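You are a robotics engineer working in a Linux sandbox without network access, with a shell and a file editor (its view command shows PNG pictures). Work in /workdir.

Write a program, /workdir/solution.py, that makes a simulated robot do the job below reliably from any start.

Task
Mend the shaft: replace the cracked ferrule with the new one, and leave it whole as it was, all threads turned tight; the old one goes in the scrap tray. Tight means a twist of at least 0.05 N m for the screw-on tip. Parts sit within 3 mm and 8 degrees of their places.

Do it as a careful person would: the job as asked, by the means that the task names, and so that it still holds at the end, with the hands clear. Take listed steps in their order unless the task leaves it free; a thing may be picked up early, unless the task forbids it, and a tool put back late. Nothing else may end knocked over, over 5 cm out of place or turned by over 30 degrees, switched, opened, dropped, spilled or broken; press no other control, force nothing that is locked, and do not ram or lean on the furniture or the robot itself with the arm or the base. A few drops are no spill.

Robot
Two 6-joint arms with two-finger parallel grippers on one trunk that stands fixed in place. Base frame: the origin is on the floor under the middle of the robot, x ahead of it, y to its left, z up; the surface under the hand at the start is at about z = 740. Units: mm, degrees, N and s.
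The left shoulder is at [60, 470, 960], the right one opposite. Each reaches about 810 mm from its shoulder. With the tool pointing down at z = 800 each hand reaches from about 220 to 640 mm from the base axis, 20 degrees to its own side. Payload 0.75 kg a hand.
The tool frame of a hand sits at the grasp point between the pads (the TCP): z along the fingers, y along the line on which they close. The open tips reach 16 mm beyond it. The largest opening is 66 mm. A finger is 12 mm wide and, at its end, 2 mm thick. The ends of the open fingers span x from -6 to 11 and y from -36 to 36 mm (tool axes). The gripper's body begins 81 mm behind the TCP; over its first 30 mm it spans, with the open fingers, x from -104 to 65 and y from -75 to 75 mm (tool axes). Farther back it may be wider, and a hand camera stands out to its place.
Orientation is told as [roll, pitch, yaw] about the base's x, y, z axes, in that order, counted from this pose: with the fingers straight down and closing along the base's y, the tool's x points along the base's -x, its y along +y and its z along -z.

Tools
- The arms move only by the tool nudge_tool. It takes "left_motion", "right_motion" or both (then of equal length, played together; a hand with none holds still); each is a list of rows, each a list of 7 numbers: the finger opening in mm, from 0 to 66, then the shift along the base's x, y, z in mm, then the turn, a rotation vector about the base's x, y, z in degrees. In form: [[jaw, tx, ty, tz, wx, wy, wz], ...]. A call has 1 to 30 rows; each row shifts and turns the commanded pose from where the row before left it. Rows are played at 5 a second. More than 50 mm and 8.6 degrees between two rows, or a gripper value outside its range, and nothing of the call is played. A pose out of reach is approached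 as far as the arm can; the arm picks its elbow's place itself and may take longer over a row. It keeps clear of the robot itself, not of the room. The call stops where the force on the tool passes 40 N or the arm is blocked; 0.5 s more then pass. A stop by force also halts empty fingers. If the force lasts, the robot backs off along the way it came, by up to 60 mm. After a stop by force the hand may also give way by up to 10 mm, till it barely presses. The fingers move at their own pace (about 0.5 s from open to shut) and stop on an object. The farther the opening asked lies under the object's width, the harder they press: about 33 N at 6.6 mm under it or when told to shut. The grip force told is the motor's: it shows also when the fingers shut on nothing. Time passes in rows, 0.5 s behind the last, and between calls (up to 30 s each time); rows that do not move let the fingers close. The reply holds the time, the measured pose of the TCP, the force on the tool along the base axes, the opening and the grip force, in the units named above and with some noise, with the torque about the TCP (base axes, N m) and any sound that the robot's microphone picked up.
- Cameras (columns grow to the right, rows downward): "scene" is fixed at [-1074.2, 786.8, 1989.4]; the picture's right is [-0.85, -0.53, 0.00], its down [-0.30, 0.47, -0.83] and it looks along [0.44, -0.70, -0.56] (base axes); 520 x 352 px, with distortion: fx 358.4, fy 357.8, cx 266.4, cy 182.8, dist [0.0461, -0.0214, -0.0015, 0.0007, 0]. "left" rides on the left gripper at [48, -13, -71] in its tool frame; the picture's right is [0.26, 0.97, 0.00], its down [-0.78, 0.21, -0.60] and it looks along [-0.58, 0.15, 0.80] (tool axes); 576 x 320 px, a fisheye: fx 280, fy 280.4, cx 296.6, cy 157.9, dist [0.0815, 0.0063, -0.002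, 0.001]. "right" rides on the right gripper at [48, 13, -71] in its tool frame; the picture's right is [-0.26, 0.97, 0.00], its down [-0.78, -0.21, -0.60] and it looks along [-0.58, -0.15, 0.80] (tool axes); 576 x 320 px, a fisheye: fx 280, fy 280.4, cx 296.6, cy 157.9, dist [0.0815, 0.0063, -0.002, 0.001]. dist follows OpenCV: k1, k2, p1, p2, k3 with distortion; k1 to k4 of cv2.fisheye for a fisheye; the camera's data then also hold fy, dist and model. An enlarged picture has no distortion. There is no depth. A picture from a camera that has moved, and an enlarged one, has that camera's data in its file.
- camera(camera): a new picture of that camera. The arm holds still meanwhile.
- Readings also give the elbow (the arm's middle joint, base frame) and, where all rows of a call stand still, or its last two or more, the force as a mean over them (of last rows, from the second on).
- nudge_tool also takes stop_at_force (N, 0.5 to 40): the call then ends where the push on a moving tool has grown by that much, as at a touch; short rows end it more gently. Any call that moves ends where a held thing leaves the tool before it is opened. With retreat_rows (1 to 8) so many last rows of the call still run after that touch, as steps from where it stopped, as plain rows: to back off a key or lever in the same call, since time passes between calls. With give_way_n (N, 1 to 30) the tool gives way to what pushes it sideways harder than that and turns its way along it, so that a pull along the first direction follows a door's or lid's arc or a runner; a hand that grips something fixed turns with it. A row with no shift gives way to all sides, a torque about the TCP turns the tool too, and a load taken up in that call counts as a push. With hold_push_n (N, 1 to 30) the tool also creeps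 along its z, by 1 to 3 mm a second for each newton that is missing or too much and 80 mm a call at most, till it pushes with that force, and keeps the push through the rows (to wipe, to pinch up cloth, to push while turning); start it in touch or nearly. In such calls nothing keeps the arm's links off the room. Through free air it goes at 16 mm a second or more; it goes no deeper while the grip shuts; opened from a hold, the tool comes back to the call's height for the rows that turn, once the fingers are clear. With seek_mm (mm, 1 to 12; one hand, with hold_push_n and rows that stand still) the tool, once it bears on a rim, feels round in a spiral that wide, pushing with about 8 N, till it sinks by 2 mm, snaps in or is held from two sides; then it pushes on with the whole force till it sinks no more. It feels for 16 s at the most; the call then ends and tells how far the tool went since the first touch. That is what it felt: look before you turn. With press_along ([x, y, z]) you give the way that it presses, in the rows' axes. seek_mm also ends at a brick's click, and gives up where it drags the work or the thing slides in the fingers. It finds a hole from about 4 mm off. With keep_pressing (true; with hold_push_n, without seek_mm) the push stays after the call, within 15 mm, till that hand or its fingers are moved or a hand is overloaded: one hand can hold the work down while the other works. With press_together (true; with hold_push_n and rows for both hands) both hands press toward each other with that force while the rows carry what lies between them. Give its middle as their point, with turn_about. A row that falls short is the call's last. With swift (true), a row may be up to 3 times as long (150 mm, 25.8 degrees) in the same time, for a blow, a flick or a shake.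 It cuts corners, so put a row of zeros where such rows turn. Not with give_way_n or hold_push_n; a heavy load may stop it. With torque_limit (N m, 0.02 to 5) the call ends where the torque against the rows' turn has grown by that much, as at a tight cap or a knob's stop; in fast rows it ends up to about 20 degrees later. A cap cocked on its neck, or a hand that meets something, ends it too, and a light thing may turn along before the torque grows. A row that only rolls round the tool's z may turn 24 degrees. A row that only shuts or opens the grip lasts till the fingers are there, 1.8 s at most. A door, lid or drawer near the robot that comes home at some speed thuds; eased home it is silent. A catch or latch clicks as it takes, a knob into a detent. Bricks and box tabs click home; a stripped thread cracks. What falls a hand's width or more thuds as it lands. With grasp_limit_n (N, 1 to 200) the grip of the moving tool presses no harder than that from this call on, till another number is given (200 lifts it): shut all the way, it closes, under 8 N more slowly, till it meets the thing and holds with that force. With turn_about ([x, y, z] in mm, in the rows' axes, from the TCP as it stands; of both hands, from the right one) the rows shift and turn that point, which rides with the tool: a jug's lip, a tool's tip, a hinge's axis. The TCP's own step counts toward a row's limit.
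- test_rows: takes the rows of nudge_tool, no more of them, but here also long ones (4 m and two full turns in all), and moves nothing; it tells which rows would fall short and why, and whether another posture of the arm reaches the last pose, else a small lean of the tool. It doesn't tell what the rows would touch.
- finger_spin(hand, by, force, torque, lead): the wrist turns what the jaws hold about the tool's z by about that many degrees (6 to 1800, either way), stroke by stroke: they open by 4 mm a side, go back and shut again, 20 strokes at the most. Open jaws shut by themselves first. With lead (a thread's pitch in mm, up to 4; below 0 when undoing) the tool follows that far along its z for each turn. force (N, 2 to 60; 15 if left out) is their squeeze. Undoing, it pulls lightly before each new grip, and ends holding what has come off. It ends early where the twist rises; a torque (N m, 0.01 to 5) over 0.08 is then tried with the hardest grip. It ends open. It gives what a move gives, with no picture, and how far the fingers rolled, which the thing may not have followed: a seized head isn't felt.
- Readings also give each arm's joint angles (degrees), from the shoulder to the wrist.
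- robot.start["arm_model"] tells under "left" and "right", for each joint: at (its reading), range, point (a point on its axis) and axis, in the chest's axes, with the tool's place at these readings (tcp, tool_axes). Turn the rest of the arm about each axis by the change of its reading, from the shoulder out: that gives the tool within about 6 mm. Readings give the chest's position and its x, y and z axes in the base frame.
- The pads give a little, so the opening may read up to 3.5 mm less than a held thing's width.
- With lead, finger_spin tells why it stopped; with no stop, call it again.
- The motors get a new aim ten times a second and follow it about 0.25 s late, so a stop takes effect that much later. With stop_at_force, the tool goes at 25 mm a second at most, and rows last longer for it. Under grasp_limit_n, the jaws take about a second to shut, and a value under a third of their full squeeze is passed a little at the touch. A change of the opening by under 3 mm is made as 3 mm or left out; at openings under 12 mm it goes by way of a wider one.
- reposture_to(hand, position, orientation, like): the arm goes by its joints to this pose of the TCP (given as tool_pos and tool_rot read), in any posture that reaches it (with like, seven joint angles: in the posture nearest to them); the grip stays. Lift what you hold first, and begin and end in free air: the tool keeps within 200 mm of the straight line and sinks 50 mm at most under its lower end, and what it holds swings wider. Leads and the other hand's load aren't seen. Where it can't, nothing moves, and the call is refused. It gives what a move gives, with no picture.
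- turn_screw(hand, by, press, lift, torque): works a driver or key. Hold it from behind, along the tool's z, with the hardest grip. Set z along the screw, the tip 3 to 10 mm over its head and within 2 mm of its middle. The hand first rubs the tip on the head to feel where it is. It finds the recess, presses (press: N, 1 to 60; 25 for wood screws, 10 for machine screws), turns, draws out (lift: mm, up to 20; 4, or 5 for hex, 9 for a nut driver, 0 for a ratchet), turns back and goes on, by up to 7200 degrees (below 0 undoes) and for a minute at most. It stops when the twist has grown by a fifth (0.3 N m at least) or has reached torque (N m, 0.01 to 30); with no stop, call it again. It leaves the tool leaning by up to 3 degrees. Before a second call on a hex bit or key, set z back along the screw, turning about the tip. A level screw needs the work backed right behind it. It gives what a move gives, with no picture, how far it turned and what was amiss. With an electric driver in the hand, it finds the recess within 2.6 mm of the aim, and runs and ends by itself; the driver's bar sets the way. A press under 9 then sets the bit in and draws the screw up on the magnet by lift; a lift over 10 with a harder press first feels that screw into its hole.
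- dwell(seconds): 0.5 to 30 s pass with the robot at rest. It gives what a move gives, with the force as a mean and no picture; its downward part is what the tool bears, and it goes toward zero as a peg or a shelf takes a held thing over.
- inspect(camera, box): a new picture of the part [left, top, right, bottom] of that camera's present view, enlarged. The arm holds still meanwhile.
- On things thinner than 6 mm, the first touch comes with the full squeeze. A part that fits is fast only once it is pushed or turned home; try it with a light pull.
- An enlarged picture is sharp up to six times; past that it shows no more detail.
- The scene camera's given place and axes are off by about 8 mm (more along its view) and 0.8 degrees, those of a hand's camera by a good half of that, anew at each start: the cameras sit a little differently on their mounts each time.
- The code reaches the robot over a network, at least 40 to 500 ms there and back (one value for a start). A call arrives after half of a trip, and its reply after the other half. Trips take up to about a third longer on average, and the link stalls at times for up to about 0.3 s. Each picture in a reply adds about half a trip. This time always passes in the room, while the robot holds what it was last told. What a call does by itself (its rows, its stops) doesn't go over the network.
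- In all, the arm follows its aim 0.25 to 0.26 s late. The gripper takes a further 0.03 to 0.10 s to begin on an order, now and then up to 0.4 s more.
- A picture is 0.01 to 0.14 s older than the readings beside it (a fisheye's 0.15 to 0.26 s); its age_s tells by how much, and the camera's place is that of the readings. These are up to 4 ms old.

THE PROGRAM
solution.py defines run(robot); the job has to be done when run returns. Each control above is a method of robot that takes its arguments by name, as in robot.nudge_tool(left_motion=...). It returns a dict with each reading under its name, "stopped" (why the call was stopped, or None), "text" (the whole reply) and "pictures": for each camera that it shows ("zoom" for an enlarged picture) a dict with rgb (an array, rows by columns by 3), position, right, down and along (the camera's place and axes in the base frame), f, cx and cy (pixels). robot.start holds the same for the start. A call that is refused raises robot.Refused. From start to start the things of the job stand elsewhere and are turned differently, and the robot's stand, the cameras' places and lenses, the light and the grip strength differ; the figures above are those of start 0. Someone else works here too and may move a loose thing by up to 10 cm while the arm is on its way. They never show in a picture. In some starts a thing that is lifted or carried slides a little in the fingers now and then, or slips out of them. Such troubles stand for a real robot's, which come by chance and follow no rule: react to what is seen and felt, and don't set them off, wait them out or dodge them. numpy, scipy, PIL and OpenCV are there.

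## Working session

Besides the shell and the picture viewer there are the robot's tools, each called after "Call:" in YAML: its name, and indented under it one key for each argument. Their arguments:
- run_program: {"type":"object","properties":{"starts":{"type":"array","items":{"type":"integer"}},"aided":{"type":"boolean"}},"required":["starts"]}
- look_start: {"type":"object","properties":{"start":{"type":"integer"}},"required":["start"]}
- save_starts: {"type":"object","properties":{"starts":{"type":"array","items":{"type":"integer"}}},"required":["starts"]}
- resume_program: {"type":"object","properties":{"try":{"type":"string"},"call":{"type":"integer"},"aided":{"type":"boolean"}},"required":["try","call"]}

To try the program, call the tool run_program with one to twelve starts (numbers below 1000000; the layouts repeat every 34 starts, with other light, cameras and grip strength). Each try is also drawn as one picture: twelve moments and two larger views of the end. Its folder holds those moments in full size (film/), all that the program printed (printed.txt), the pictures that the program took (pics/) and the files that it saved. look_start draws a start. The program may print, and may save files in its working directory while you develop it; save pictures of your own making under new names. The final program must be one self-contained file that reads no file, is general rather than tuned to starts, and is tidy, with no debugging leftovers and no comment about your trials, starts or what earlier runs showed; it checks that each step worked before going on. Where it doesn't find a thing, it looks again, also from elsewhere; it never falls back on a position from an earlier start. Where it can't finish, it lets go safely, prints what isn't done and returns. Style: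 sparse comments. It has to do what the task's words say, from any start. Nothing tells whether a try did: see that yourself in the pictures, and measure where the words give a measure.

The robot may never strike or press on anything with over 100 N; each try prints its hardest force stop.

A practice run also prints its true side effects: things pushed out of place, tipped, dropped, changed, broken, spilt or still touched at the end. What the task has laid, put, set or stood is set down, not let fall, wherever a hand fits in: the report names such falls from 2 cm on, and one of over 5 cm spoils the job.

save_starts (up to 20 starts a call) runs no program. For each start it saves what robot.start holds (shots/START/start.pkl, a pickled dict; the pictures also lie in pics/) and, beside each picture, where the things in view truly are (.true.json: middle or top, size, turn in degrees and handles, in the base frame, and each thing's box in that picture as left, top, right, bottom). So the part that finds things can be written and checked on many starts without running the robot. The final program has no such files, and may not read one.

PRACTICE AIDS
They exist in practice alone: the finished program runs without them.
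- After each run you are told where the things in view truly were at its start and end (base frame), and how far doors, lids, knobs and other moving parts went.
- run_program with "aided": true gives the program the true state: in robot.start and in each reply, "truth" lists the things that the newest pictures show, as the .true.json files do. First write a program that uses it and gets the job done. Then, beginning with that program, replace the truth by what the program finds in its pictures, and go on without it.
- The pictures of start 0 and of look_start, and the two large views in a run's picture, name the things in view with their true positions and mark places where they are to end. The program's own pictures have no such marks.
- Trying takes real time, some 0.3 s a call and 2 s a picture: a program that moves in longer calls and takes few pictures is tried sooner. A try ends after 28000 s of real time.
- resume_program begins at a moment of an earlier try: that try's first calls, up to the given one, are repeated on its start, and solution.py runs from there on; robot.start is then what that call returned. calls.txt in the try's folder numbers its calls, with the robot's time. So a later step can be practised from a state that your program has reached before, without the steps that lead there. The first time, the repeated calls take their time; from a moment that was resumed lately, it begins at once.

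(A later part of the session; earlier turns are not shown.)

```bash
cd /workdir && cat src/40_job.py
```

```text
# ---------------------------------------------------------------- the job

SQUEEZE, FIRM_SQUEEZE, HARDEST = 20, 28, 200
TOUCH = 5.0
TRIES = 8
TIGHT = 0.06  # the twist asked for, plus the wrist's own friction


class Job:
    def __init__(self, robot):
        self.arms = [Arm(robot, side) for side in ("left", "right")]
        self.old = Part("cracked ferrule", 80, 20, 4.2, 4.7, WHITE)
        self.new = Part("new ferrule", 80, 20, 4.2, 4.7, WHITE)
        self.collar = Part("collar", 100, 8, 2.85, 3.45, BRASS)
        self.tip = Part("tip", 108, 12, 2.85, 3.45, BLUE)
        self.parts = [self.old, self.new, self.collar, self.tip]
        self.bench = Bench(self.parts)
        self.arm = self.worker = self.arms[0]
        self.stance = None
        self.outlooks = cycle([(300, 55), (300, 20), (220, 60)])
        self.troubles = (Trouble, robot.Refused)

    # ---- moving about

    def rise(self):
        arm = self.arm
        if arm.height < CRUISE - 10:
            outward = 14 - min(arm.body_room(arm.joints, lift) for lift in (10, 30, 50))
            if outward > 2:
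                arm.glide(frame((outward, 0, outward / 2)) @ arm.pose, 8)
            arm.glide(aloft(arm.pose), 20)

    def go(self, goal, jaw=None):
        """Up, across and down."""
        arm = self.arm
        if norm(arm.miss(goal)[:2]) > 12 or norm(untwist(inverse(arm.pose) @ goal)[3:]) > 20:
            self.rise()
            arm.jaw = arm.jaw if jaw is None else jaw
            arm.travel(aloft(goal))
        arm.jaw = arm.jaw if jaw is None else jaw
        if norm(arm.miss(goal)) > 4 and min(arm.height, height_of(goal)) < CRUISE - 1 or norm(arm.miss(goal)) > 15:
            arm.glide(goal, 15)

    def use(self, arm):
        """Hand the bench over to this arm."""
        if arm is not self.arm:
            self.rise()
            self.arm.retire()
            self.arm = arm
        if not arm.sightings:
            self.learn()

    # ---- looking

    def level(self):
        return max([80] + [part.seat + 2 * part.half for part in self.parts if part.mounted])

    def fit_block(self, block, wide=False):
        """A close picture of the block, the block's pose in the camera and the support for it."""
        arm, level = self.arm, self.level()
        shot = arm.zoom(carry(block, np.r_[rim((40, 66, 25)), rim((15, 15, 126))]), 25 if wide else 4)
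        if arm.load:
            shot.cover(arm.load.outline(arm.pose @ arm.held, 0.7), 2)

        def model(eye):
            return block_edges(eye, level)

        guess = inverse(arm.eye) @ block
        if wide:
            guesses = [frame(unit(guess[:3, 3]) * depth) @ guess @ twist([0, 0, 25, x, y, z]) @ frame(-25 * UP)
                       for depth in (-8, 8) for x in (-3, 0, 3) for y in (-3, 0, 3) for z in (-4, 0, 4)]
            fits = [fit_edges(shot, model, pose, [15, 15, 15, 5, 5, 5], (16, 12, 8, 5, 3, 2))
                    for pose in search_edges(shot, model, guesses, 130, keep=4, shrink=4)]
        else:
            fits = [fit_edges(shot, model, pose, [4, 4, 4, 1, 1, 1], anchor=guess)
                    for pose in [guess] + search_edges(shot, model, [guess], 40)]
        return (shot, *max(fits, key=lambda fit: fit[1]))

    def see_block(self):
        """Look at the block and true the arm on it."""
        for wide in (False, True):
            shot, seen, support = self.fit_block(self.bench.block, wide)
            if support > 0.6:
                self.arm.calibrate(seen, self.bench.block)
                shot.eye = self.bench.block @ inverse(seen)
                return shot
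        raise Trouble("the clamp block is not in sight")

    def learn(self):
        """Calibrate the arm in use on its fingertips and on the block, seen from three sides."""
        arm, bench = self.arm, self.bench
        middle = carry(bench.block, 42 * UP)
        for swing, near in product((0, 35, -35, 70, -70), (bench.block, None)):
            self.go(arm.viewpoint(middle, 175, swing, 6), 40)
            if not arm.find_mount():
                continue
            guess = sight_shaft(arm.look(), near)[1]
            _, seen, support = self.fit_block(frame(guess[:3, 3], bench.block[:3, :3]), wide=True)
            if support > 0.65:
                break
        else:
            raise Trouble("the shaft was not found")
        if arm is self.worker:
            found = arm.eye @ seen
            bench.block = frame((*found[:2, 3], TABLE), turn(UP * bearing(found[:, 0])))
        arm.calibrate(seen, bench.block)
        for swing in (50, -50):
            self.go(arm.viewpoint(carry(bench.block, 70 * UP), CRUISE, swing, 20))
            self.see_block()

    def survey(self, centre, span, count):
        """Pictures that together cover the bench round a centre."""
        arm, bench = self.arm, self.bench
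        cells = np.array([(x, y, TABLE) for x, y in GRID[::14, ::14].reshape(-1, 2)])
        cells = cells[(abs(cells - centre)[:, :2].max(1) < span) & (abs(cells[:, 0] - 400) < 190)
                      & (bench.clearance(cells) > -2)]
        poses = [frame((x, y, TABLE + 260), attitude(arm.outward((x, y)) + arm.sign * swing, lean))
                 for x in (290, 360, 430) for y in centre[1] + np.arange(-240, 241, 60)
                 for swing in (-30, 0, 30, 60) for lean in (-22, -6)]
        poses = [pose for pose in poses if arm.joints_for(pose, 4) is not None and arm.sign * pose[1, 3] > -150]
        if not arm.load:
            self.rise()
            arm.set_jaw(66)
        lens, gains = arm.look(), []
        for pose in poses:
            local = carry(inverse(pose @ arm.mount), cells)
            gains.append(lens.shows(lens.project(local)) * (310 / np.linalg.norm(local, axis=1)) ** 3)
        have, shots = np.zeros(len(cells)), []
        for _ in range(min(count, len(poses))):
            best = int(np.sqrt(have + np.array(gains)).sum(1).argmax())
            have += gains.pop(best)
            self.go(poses.pop(best))
            shots.append(bench.hide_shaft(arm.look()))
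        return shots

    def map_bench(self, count=6):
        """Find the tray, the leaflet and the bare mat."""
        bench = self.bench
        shots = self.survey(bench.block[:3, 3], 300, count)
        mats = [mat for mat in map(Shot.mat_colour, shots) if mat is not None]
        if not mats:
            raise Trouble("the bench mat was not found")
        bench.mat = np.median(mats, 0)
        ground = TopView(shots, 3)
        bench.leaflet, bench.room = ground.leaflet() or bench.leaflet, ground.room()
        score, tray = TopView(shots, 15).tray()
        bench.tray = tray if score > 0.5 else None
        return shots

    def go_and_see(self, point, liked=0):
        """Go where the shaft does not hide the point, if there is such a place."""
        arm, options = self.arm, []
        for swing in (liked, 0, 45, -45):
            for pose in arm.viewpoints(point, CRUISE, swing, 4):
                if self.bench.clearance(carry(pose, HAND_CORNERS)).min() > 15:
                    sight = np.linspace(point, carry(pose, arm.mount[:3, 3]), 40)
                    sight = sight[sight[:, 2] < TABLE + 125] - self.bench.block[:3, 3]
                    options.append((-min(np.linalg.norm(sight[:, :2], axis=1).min(), 35), pose))
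                    break
        if options:
            self.go(cheapest(options)[1], None if arm.load else 50)
        return bool(options)

    def examine(self, part, point, swing):
        """Look closely for the part round a point on the bench."""
        if not self.go_and_see(point, swing):
            return False
        shot = self.bench.hide_shaft(self.arm.zoom(point + rim((56, 56, 0))))
        for support, pose in part.find(shot, [frame(point, axes) for axes in part.rests()], 22):
            taken = any(norm(other.pose[:2, 3] - pose[:2, 3]) < 10 for other in self.parts
                        if other is not part and other.pose is not None)
            tried = part.failures(pose[:3, 3]) > 2
            if support > 0.6 and not taken and not tried and part.is_like(shot, pose, self.bench.mat):
                part.pose = pose
                return True
        return False

    def search(self, part, shots, swing):
        """Examine the specks of the part's colour that these pictures show, and the top of the block."""
        bench, view, cells = self.bench, TopView(shots, 4 + part.half), plane(4 + part.half)
        score = view.specks(part.hue) * view.bounds() * (bench.clearance(plane(0)) > 4)
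        score[GRID[..., 0] > bench.block[0, 3] + 170] *= 0.3
        score[beyond(bench.block, BLOCK, cells) < 9] *= 0.3
        if bench.tray is not None:
            score[abs(beyond(bench.tray, TRAY, cells)) < 12] *= 0.4
        points = [cells[cell] for value, cell in peaks(score, 8, 20) if value > 0]
        points += [carry(bench.block, (0, y, BLOCK[2] + part.half)) for y in (-20, 20)]
        return any(self.examine(part, point, swing) for point in points)

    def locate(self, part):
        """Find a loose part: where it was last, else anywhere on the bench."""
        self.use(self.worker)
        if part.pose is not None and any(self.examine(part, part.pose[:3, 3], swing) for swing in (0, 45)):
            return
        part.pose = None
        for arm, count, swing in ((self.worker, 7, 0), (self.worker, 14, -45), (self.arms[1], 10, 0)):
            self.use(arm)
            if self.search(part, self.map_bench(count), swing):
                return
        part.reaches = []
        raise Trouble("the %s was not found" % part.name)

    def see_loose(self, part):
        sight = unit(part.pose[:3, 3] - self.arm.eye[:3, 3])
        guesses = [frame(sight * depth) @ part.pose for depth in (0, -5, 5)]
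        support, pose = part.find(self.arm.zoom(part.outline(part.pose, 8)), guesses, 8)[0]
        if support < 0.42:
            raise Trouble("the %s is no longer where it was" % part.name)
        part.pose = pose

    def unmask(self, shot):
        """Mask no more of a picture than the fingers' ends, to see what is between them."""
        shot.clear[:] = 1
        for hull in finger_hulls(self.arm.gap + 2.5)[:2]:
            shot.cover(carry(self.arm.pose, hull), 0)
        return shot

    def see_on_shaft(self, part, low=0.0, high=None):
        """Look for the part on the shaft; gives its lift over its seat, or None."""
        shot, seat = self.unmask(self.see_block()), self.bench.seat(part)
        high = STUD_TOP - part.seat if high is None else high
        fits = [fit_edges(shot, part.edges_on_stud, inverse(shot.eye) @ raised(seat, lift),
                          (0.15, 0.15, 2, 0.3, 0.3, 0.01), (8, 5, 3, 2)) for lift in np.arange(low, high + 0.1)]
        for seen, support in sorted(fits, key=lambda fit: -fit[1]):
            pose = shot.eye @ seen
            *aside, lift = pose[:3, 3] - seat[:3, 3]
            in_line = norm(aside) < 2.5 and lift > -2
            if support > 0.35 and in_line and part.has_colour(shot, pose, self.bench.mat, WOOD):
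                part.pose = raised(seat, max(lift, 0.0))
                return float(lift)
        return None

    def check_shaft(self, part):
        """The part's lift as seen from the side, or None where it is not on the shaft."""
        self.use(self.worker)
        for swing in (0, 40):
            self.go(self.arm.viewpoint(carry(self.bench.block, 60 * UP), 150, swing, 26), 50)
            lift = self.see_on_shaft(part)
            if lift is not None:
                break
        if lift is None and part.mounted:
            part.pose = None
        part.mounted = lift is not None
        return lift

    def see_held(self):
        """Refit the pose of a part that is held by its sides."""
        arm, part = self.arm, self.arm.load
        if round(arm.held[1, 2]):
            return
        shot = self.unmask(arm.zoom(part.outline(arm.pose @ arm.held, 6)))
        back, lean = inverse(arm.mount), lean_of(arm.held)
        guesses = [back @ frame(arm.held[:3, 3] * (1, 0, 1) + slide * UP, attitude(0, lean + change).T)
                   for slide in (0, -4, 4) for change in (0, -6, 6, -12, 12, -20, 20)]
        fits = []
        for slid in guesses[:1] + search_edges(shot, part.edges, guesses, 90, keep=5):
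            held = arm.mount @ slid
            guess = back @ frame(held[:3, 3], attitude(0, lean_of(held)).T)
            fits.append(fit_edges(shot, part.edges, guess, (3, 0.5, 3, 0.05, 0.7, 0.01)))
        seen, support = max(fits, key=lambda fit: fit[1] + 0.05 * (fit is fits[0]))
        if support > 0.4:
            arm.held = arm.mount @ seen

    def is_bare(self, point, hue, radius):
        """Whether nothing but this colour shows round a point."""
        if not self.go_and_see(point):
            return False
        shot = self.arm.look()
        points = np.stack([arc(point, ring, 0, 180, 24)[:, :3] for ring in np.linspace(3, radius, 6)])
        tones = shot.tones(points, self.bench.mat)[shot.shows(shot.pixels(points))]
        return len(tones) > 40 and (likeness(tones, hue, 0.14) > 0.37).mean() > 0.96

    # ---- handling

    def close_in(self, part, tool):
        """Bring the open fingers to their place round a part."""
        leeway = 1.0 if part.pose[2, 2] < 0.5 else 0.3 + 0.2 * part.half
        if not self.arm.settle(tool, 1.0, leeway):
            raise Trouble("the hand does not come to rest at the %s" % part.name)

    def shut(self, part, squeeze=SQUEEZE):
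        arm = self.arm
        span = span_of(part, gripped(arm.pose, part))
        arm.set_jaw(0, grasp_limit_n=squeeze)
        if arm.gap > span + 0.5:
            arm.set_jaw(0)
        if not span - 4 < arm.gap < span + 2.5:
            raise Trouble("the fingers missed the %s" % part.name)

    def hold(self, part):
        self.arm.load, self.arm.held = part, gripped(self.arm.pose, part)
        part.mounted, part.pose, part.reaches = False, None, []

    def let_go(self):
        arm = self.arm
        if arm.load:
            arm.load.pose, arm.load = arm.pose @ arm.held, None
        arm.set_jaw(np.clip(arm.gap + 10, GRIP_OPENING - 3, GRIP_OPENING + 4))

    def lower(self, goal, step, further):
        """Step straight down to the goal and this much further; gives the height left at a touch, or None."""
        arm = self.arm
        for height in np.arange(-arm.miss(goal)[2] - step, -further - step, -step):
            arm.glide(raised(goal, height), 2, free=False)
            if arm.force[2] > TOUCH:
                return -arm.miss(goal)[2]
        return None

    def pick(self, part, tool):
        """Take a part from the bench, steering by the camera on the way down."""
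        arm = self.arm
        part.reaches.append((part.pose[:3, 3], tool[:3, :3]))
        grip = inverse(part.pose) @ tool
        height = 2 * part.depth(part.pose) + 7
        self.go(backed(tool, APPROACH), max(GRIP_OPENING, span_of(part, inverse(grip)) + 10))
        self.see_loose(part)
        arm.glide(backed(part.pose @ grip, height), 15)
< truncated lines 318-329 >
...ool, 20))
        self.see_held()
        tool = raised(tool, point[2] + part.depth(tool @ arm.held) - (tool @ arm.held)[2, 3])
        arm.glide(raised(tool, 5), 3)
        self.lower(tool, 1.5, 6)
        self.let_go()
        arm.glide(raised(arm.pose, 22), 6)

    def put_away(self, into_tray=False):
        """Set the held part down in the tray or on bare mat, with a last look at the place."""
        arm, bench = self.arm, self.bench
        for last_try in (False, False, True):
            if into_tray:
                points = [] if bench.tray is None else [carry(bench.tray, TRAY_FLOOR * UP)]
            else:
                points = bench.spots({arm, self.worker})
            options = []
            for rank, point in enumerate(points):
                cost, tool = bench.placing(arm, arm.load, arm.held, point)
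                options.append((cost + rank, tool, point))
            if cheapest(options)[0] < np.inf:
                _, tool, point = cheapest(options)
                if self.is_bare(point, *((STEEL, 28) if into_tray else (MAT, 18))) or last_try:
                    return self.set_down(tool, point)
            self.map_bench()
        if not into_tray:
            raise Trouble("there is no place for the %s" % arm.load.name)
        self.put_away()

    def park(self, part):
        """Stand a loose part on the mat where the working arm can take it well."""
        options = []
        for arm in self.arms:
            for spot, roll in product(self.bench.spots({arm, self.worker})[:3], (0, -12, 12)):
                cost, tool = self.bench.grip(arm, part, spot, roll=roll)
                options.append((cost + 15 * (arm is not self.worker) + MAKESHIFT * bool(roll), tool, arm))
        if cheapest(options)[0] == np.inf:
            raise Trouble("no hand can get at the %s" % part.name)
        _, tool, arm = cheapest(options)
        self.use(arm)
        self.pick(part, tool)
        self.put_away()

    def fetch(self, part, point, arms):
        """Get a loose part into one of these hands with a grip that suits the point where it is to go."""
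        for _ in range(5):
            self.locate(part)
            for arm in arms:
                cost, tool = self.bench.grip(arm, part, point, self.stance[0] if part.domed else 12)
                if cost < (1.9 if part.cracked else 0.9) * MAKESHIFT:
                    self.use(arm)
                    return self.pick(part, tool)
            self.park(part)
        raise Trouble("the %s could not be taken up" % part.name)

    def reach_on_shaft(self, part, yaw, lean):
        """Bring the open fingers round a part on the shaft."""
        arm = self.arm
        self.go(raised(grip_pose(part, yaw, lean), max(2 * part.half + 8, 124 - part.foot())), GRIP_OPENING)
        lift = part.foot() - part.seat
        if self.see_on_shaft(part, max(lift - 2, 0), lift + 1) is None:
            raise Trouble("the %s is not where it was on the shaft" % part.name)
        arm.glide(raised(grip_pose(part, yaw, lean), 2), 5)
        self.see_block()
        self.close_in(part, grip_pose(part, yaw, lean))

    def draw_off(self, part):
        """Lift the gripped part straight off the stud."""
        arm = self.arm
        start, clear = arm.pose, STUD_TOP + 8 - part.foot()
        self.hold(part)
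        for height in np.linspace(0, clear, int(clear / 12) + 2)[1:]:
            arm.glide(raised(start, height), 2.5, free=False)
        self.rise()
        self.see_held()

    def put_on(self, part):
        """Lower the held part over the stud till it bears."""
        arm, bench = self.arm, self.bench
        seat, over = carry(bench.block, UP * part.seat), STUD_TOP - part.seat
        goal = None
        for _ in range(8):
            cost, tool = bench.placing(arm, part, arm.held, seat)
            lean = wrap(2 * lean_of(arm.held)) / 2
            if cost == np.inf or part.domed and abs(lean - self.stance[0]) > 40:
                break
            yaw = self.stance[2] if part.domed and abs(lean - self.stance[0]) < 2.5 else yaw_of(tool)
            last, goal = goal, frame(seat + UP * part.half, attitude(yaw, lean)) @ frame(-arm.held[:3, 3])
            self.go(raised(goal, over + 14))
            if last is None:
                self.see_held()
                continue
            self.see_block()
            arm.settle(raised(goal, over + 5), 1.0, 1.5, 4)
            self.see_block()
            arm.settle(raised(goal, over + 3), 0.5, 1.5, 12)
            lift = self.lower(raised(goal, over), 1.5, 5.5)
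            if part.domed and (lift is None or lift < -0.9):
                return
            if lift is None:
                arm.glide(raised(goal, 1), 1.5, free=False)
                self.lower(goal, 1.5, 2)
                return
            goal = None
        self.put_away()
        raise Trouble("the %s does not go onto the shaft" % part.name)

    # ---- the thread

    def stroke(self, angle):
        """Swing the hand round the shaft, following the thread if the fingers are shut."""
        arm, block = self.arm, self.bench.block
        rise = PITCH * angle / 360 * (arm.jaw == 0)
        by_wrist = self.stance[0] == 0 and self.tip.is_threaded()
        shares = np.linspace(0, 1, int(abs(angle) / (21 if by_wrist else 6)) + 2)
        if by_wrist:
            aim = arm.aim(arm.joints_for(raised(arm.pose, rise)))
            arm.play([aim + np.eye(6)[5] * arm.sign * angle * share for share in shares])
        else:
            path = [arm.joints_for(block @ twist(share * np.r_[rise * UP, angle * UP]) @ inverse(block) @ arm.pose)
                    for share in shares[1:]]
            arm.follow([joints for joints in path if joints is not None], rest=int(arm.jaw > 0), free=arm.jaw > 0)

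    def swing_back(self, yaw):
        """Open and return to this yaw for a new grip on the tip; gives the tip's lift."""
        arm, tip = self.arm, self.tip
        lean, first, last = self.stance
        self.let_go()
        middle = (first + last) / 2
        self.stroke(yaw - middle - wrap(yaw_of(arm.pose) - middle))
        before = tip.foot() - tip.seat
        lift = self.see_on_shaft(tip, before - 3, before + 2)
        if lift is None:
            raise Trouble("the tip is not where it was on the shaft")
        self.close_in(tip, grip_pose(tip, yaw, lean))
        return lift

    def comes_free(self):
        """Try the gripped tip with a light pull."""
        arm, tip = self.arm, self.tip
        start, before = arm.pose, tip.pose
        for height in np.arange(2, 8, 1.2):
            arm.glide(raised(start, height), 2, free=False)
            if arm.force[2] < -TOUCH - 1:
                return False
            if -arm.miss(start)[2] > 3:
                break
        low = tip.foot() - tip.seat
        lift = self.see_on_shaft(tip, low, low + 6)
        if lift is not None and lift < low + 2:
            return False
        tip.pose = raised(before, 0.4 - arm.miss(start)[2])
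        return True

    def unscrew(self):
        lean, first, last = self.stance
        self.reach_on_shaft(self.tip, first, lean)
        for _ in range(int(3600 / (last - first))):
            self.shut(self.tip, FIRM_SQUEEZE if self.tip.foot() < self.tip.seat + 0.3 else SQUEEZE)
            self.stroke(last - first)
            if self.tip.foot() > self.tip.seat + 3.9 and self.comes_free():
                return self.draw_off(self.tip)
            self.swing_back(first)
        raise Trouble("the tip does not come off")

    def screw_on(self):
        """Turn the tip, which is between the fingers, down till the twist keeps over the mark."""
        arm, tip = self.arm, self.tip
        _, first, last = self.stance
        lifts, per_turn = [tip.foot() - tip.seat], int(np.ceil(360 / (last - first)))
        excess = 0.0
        for _ in range(int(4000 / (last - first))):
            near_home = lifts[-1] < 1.6
            stalled = len(lifts) > per_turn and lifts[-1] > lifts[-1 - per_turn] - 0.3
            self.shut(tip, (HARDEST if stalled else FIRM_SQUEEZE) if near_home else SQUEEZE)
            if stalled and not near_home:
                self.lower(arm.pose, 1.0, 3)
            grip, left = carry(inverse(arm.pose), tip.pose[:3, 3]), last - first
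            while left > 3 and norm((carry(arm.pose, grip) - tip.pose[:3, 3])[:2]) < 2.5:
                angle = min(left, (5 if excess else 20) if near_home or stalled else 360)
                self.stroke(-angle)
                left -= angle
                excess = max(0.0, excess + min(arm.resistance() - TIGHT, 0.05))
                if excess > 0.16:
                    self.let_go()
                    return near_home
            lifts.append(self.swing_back(last))
        return False

    # ---- the steps

    def find_shaft(self, _):
        """Look over the bench with both hands; the one nearer to the shaft does the work."""
        sightings, (inward, yaw) = [], next(self.outlooks)
        for arm in self.arms:
            self.arm = arm
            arm.errors, arm.sightings = np.zeros(9), []
            arm.sync()
            arm.travel(frame(arm.shoulder + (260, -inward * arm.sign, 60), attitude(-yaw * arm.sign, -10)))
            sightings.append(sight_shaft(arm.look()))
        block = self.bench.block = max(sightings, key=lambda sighting: sighting[0])[1]
        self.arms.sort(key=lambda arm: norm(arm.shoulder - block[:3, 3]) - 15 * arm.sign)
        self.worker, self.arm = self.arms
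        for part in (self.old, self.collar, self.tip):
            part.mounted = True
        self.use(self.worker)
        for part in (self.old, self.collar, self.tip):
            part.pose = self.bench.seat(part)
        self.stance = stance_for(self.worker, self.tip)

    def take_off(self, part):
        self.use(self.worker)
        arm, bench = self.arm, self.bench
        if part.mounted and part.domed:
            self.unscrew()
        elif part.mounted:
            points = bench.spots([arm])
            if part.cracked and bench.tray is not None:
                points.insert(0, carry(bench.tray, TRAY_FLOOR * UP))
            tools = (bench.grip(arm, part, point) for point in points)
            tool = next((tool for cost, tool in tools if cost < np.inf), None)
            if tool is None:
                raise Trouble("there is no place for the %s" % part.name)
            self.reach_on_shaft(part, yaw_of(tool), lean_of(inverse(tool)))
            self.shut(part)
            self.draw_off(part)
        if arm.load:
            self.put_away(into_tray=part.cracked)
        else:
            self.locate(part)

    def scrap(self, part):
        """See that the part is in the tray, and put it there if it is not."""
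        for _ in range(4):
            if self.arm.load:
                self.put_away(into_tray=True)
            self.use(self.worker)
            for count in (6, 14):
                self.map_bench(count)
                if self.bench.tray is not None:
                    break
            else:
                raise Trouble("the scrap tray was not found")
            self.locate(part)
            if self.bench.in_tray(part):
                return
            self.fetch(part, carry(self.bench.tray, TRAY_FLOOR * UP), self.arms)
        raise Trouble("the %s does not stay in the tray" % part.name)

    def fit(self, part):
        arm, bench = self.worker, self.bench
        if self.arm.load and self.arm is not arm:
            self.put_away()
        if not part.mounted:
            if not arm.load:
                self.fetch(part, carry(bench.block, UP * part.seat), [arm])
            self.put_on(part)
            part.mounted, part.pose, arm.load = True, arm.pose @ arm.held, None
        elif not part.domed and part.foot() > part.seat + 1.2:
            self.reach_on_shaft(part, arm.outward(part.pose[:3, 3]) + 40, 20)
            self.shut(part)
            arm.glide(raised(arm.pose, part.seat - part.foot() - 1), 1.5, free=False)
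        if part.domed:
            self.tighten()
        else:
            self.let_go()
        arm.glide(raised(arm.pose, max(130 - arm.height, 5)), 6)
        lift = self.check_shaft(part)
        if lift is None or lift > 1.2:
            raise Trouble("the %s is not in its place" % part.name)

    def tighten(self):
        arm, (lean, _, last) = self.arm, self.stance
        if arm.jaw or self.tip.is_threaded() or norm(turn_vector(arm.pose[:3, :3] @ attitude(last, lean).T)) > 4:
            self.let_go()
            arm.glide(raised(arm.pose, 15), 4)
            self.reach_on_shaft(self.tip, last, lean)
        if not self.screw_on():
            self.rise()
            self.unscrew()
            raise Trouble("the tip does not screw home")

    def recover(self, part):
        """Get into free air and see whether the part is on the shaft."""
        arm = self.arm
        if not arm.load:
            self.let_go()
        self.rise()
        arm.sync()
        if part and not arm.load and not (part.cracked and self.new.mounted or part is self.new and self.old.mounted):
            self.check_shaft(part)

    def attempt(self, step, part):
        for count in range(1, TRIES + 1):
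            try:
                if count > 1:
                    self.recover(part)
                return step(part)
            except self.troubles:
                if count == TRIES:
                    raise

    def leave(self):
        """Set down what is still held and take the hand clear."""
        arm = self.arm
        if arm.load:
            with suppress(*self.troubles):
                self.put_away()
        with suppress(*self.troubles):
            if arm.load:
                self.lower(raised(arm.pose, -arm.height), 3, 0)
        with suppress(*self.troubles):
            self.let_go()
            self.rise()
            arm.retire()

    def work(self):
        steps = [("find the shaft", self.find_shaft, None),
                 ("find the new ferrule", self.locate, self.new),
                 ("unscrew the tip and set it aside", self.take_off, self.tip),
                 ("set the collar aside", self.take_off, self.collar),
                 ("take off the cracked ferrule", self.take_off, self.old),
                 ("put it in the scrap tray", self.scrap, self.old),
                 ("fit the new ferrule", self.fit, self.new),
                 ("fit the collar", self.fit, self.collar),
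                 ("screw the tip on tight", self.fit, self.tip),
                 ("check the scrap tray", self.scrap, self.old)]
        try:
            while steps:
                self.attempt(*steps[0][1:])
                steps.pop(0)
        except Exception as trouble:
            print("Stopped: %s. Not done: %s." % (trouble, ", ".join(step[0] for step in steps)))
        else:
            print("The shaft is mended and the cracked ferrule is in the scrap tray.")
        self.leave()


def run(robot):
    Job(robot).work()
```

```bash
cd /workdir && mkdir -p keep/src053 && cp src/*.py keep/src053/ && cat src/*.py > solution.py && python3 -m py_compile solution.py && awk 'length>120' solution.py | wc -l && grep -n "print(\|open(\|truth\|imwrite\|\.save(\|dbg\|pickle" solution.py; python3 - <<'E'
import ast,re
src=open('/workdir/solution.py').read()
t=ast.parse(src)
names=set()
for n in ast.walk(t):
    if isinstance(n,(ast.FunctionDef,ast.ClassDef)): names.add(n.name)
    elif isinstance(n,ast.Name) and isinstance(n.ctx,ast.Store): names.add(n.id)
    elif isinstance(n,ast.Attribute) and isinstance(n.ctx,ast.Store): names.add(n.attr)
    elif isinstance(n,(ast.Import,ast.ImportFrom)):
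        for a in n.names: names.add((a.asname or a.name).split('.')[0])
print([n for n in names if len(re.findall(r'\b'+re.escape(n)+r'\b',src))<2])
E
grep -n "#" solution.py | head -40; sed -n 1,30p solution.py
```

```text
0
1684:            print("Stopped: %s. Not done: %s." % (trouble, ", ".join(step[0] for step in steps)))
1686:            print("The shaft is mended and the cracked ferrule is in the scrap tray.")
['run']
26:BENCH_DEPTH = 270.0  # the free room behind the clamp block
28:# Hues, as redness and blueness against the green mat.
40:# ---------------------------------------------------------------- geometry
122:# ---------------------------------------------------------------- pictures
185:# A model maps the eye's place in the thing's frame to its visible edges: rows of point and tangent.
349:# ---------------------------------------------------------------- the bench from above
469:# ---------------------------------------------------------------- parts
540:        if self.hue != BRASS and (facing if self.domed else abs(facing)) > 0.6:  # a brass end glares
582:# ---------------------------------------------------------------- arms
590:# The robot keeps these balls round the hand (centre, radius) off the edge of its deck.
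848:# ---------------------------------------------------------------- planning
854:MAKESHIFT = 100  # the cost of a grip or placing that is good only for moving a part elsewhere
986:                if wrong == 1:  # it should lie so that the next grip can stand it up
1024:# ---------------------------------------------------------------- the job
1029:TIGHT = 0.06  # the twist asked for, plus the wrist's own friction
1046:    # ---- moving about
1076:    # ---- looking
1296:    # ---- handling
1459:    # ---- the thread
1541:    # ---- the steps
"""Replace the cracked ferrule of a cue shaft that stands in a clamp block.

All poses are 4x4 matrices in mm; angles are in degrees. The arms read some
millimetres and degrees off, so each hand is calibrated on its own fingertips
and on the clamp block, and every grip and fit is steered by its camera.
"""
from contextlib import suppress
from itertools import cycle, product

import cv2
import numpy as np
from scipy.optimize import least_squares
from scipy.spatial.transform import Rotation

TABLE = 740.0
RADIUS = 6.5
DOME_HEIGHT, TIP_SEAM = 1.5, 1.0
FINGERTIP = 16.0
BLOCK = (47.6, 74.1, 25.0)
TRAY = (110.0, 90.0, 24.0)
TRAY_FLOOR = 4.0
STUD_TOP = 114.0
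PITCH = 0.8
LEAFLET_WIDTH = 420.0
DECK_FRONT, DECK_TOP = 160.0, 915.0
BENCH_DEPTH = 270.0  # the free room behind the clamp block

# Hues, as redness and blueness against the green mat.
MAT, STEEL, WHITE, WOOD = (-0.04, -0.03), (0.15, 0.17), (0.18, 0.12), (0.27, -0.08)
BRASS, BLUE = (0.22, -0.28), (-0.22, 0.41)
```

```bash
cd /workdir && for r in runs/053_*; do echo $r; cat $r/printed.txt | tail -3; grep -i -c "trouble" $r/log.txt; grep -i "trouble" $r/log.txt | head; done
```

```text
runs/053_start264
#246 trouble: the collar is no longer where it was
The shaft is mended and the cracked ferrule is in the scrap tray.
calls 463 sim 913.1 cpu 23
1
    TROUBLE the collar is no longer where it was
runs/053_start266
The shaft is mended and the cracked ferrule is in the scrap tray.
calls 439 sim 875.6 cpu 20
0
runs/053_start270
#200 trouble: the new ferrule is no longer where it was
The shaft is mended and the cracked ferrule is in the scrap tray.
calls 516 sim 838.3 cpu 28
1
    TROUBLE the new ferrule is no longer where it was
runs/053_start284
The shaft is mended and the cracked ferrule is in the scrap tray.
calls 426 sim 723.5 cpu 19
0
```

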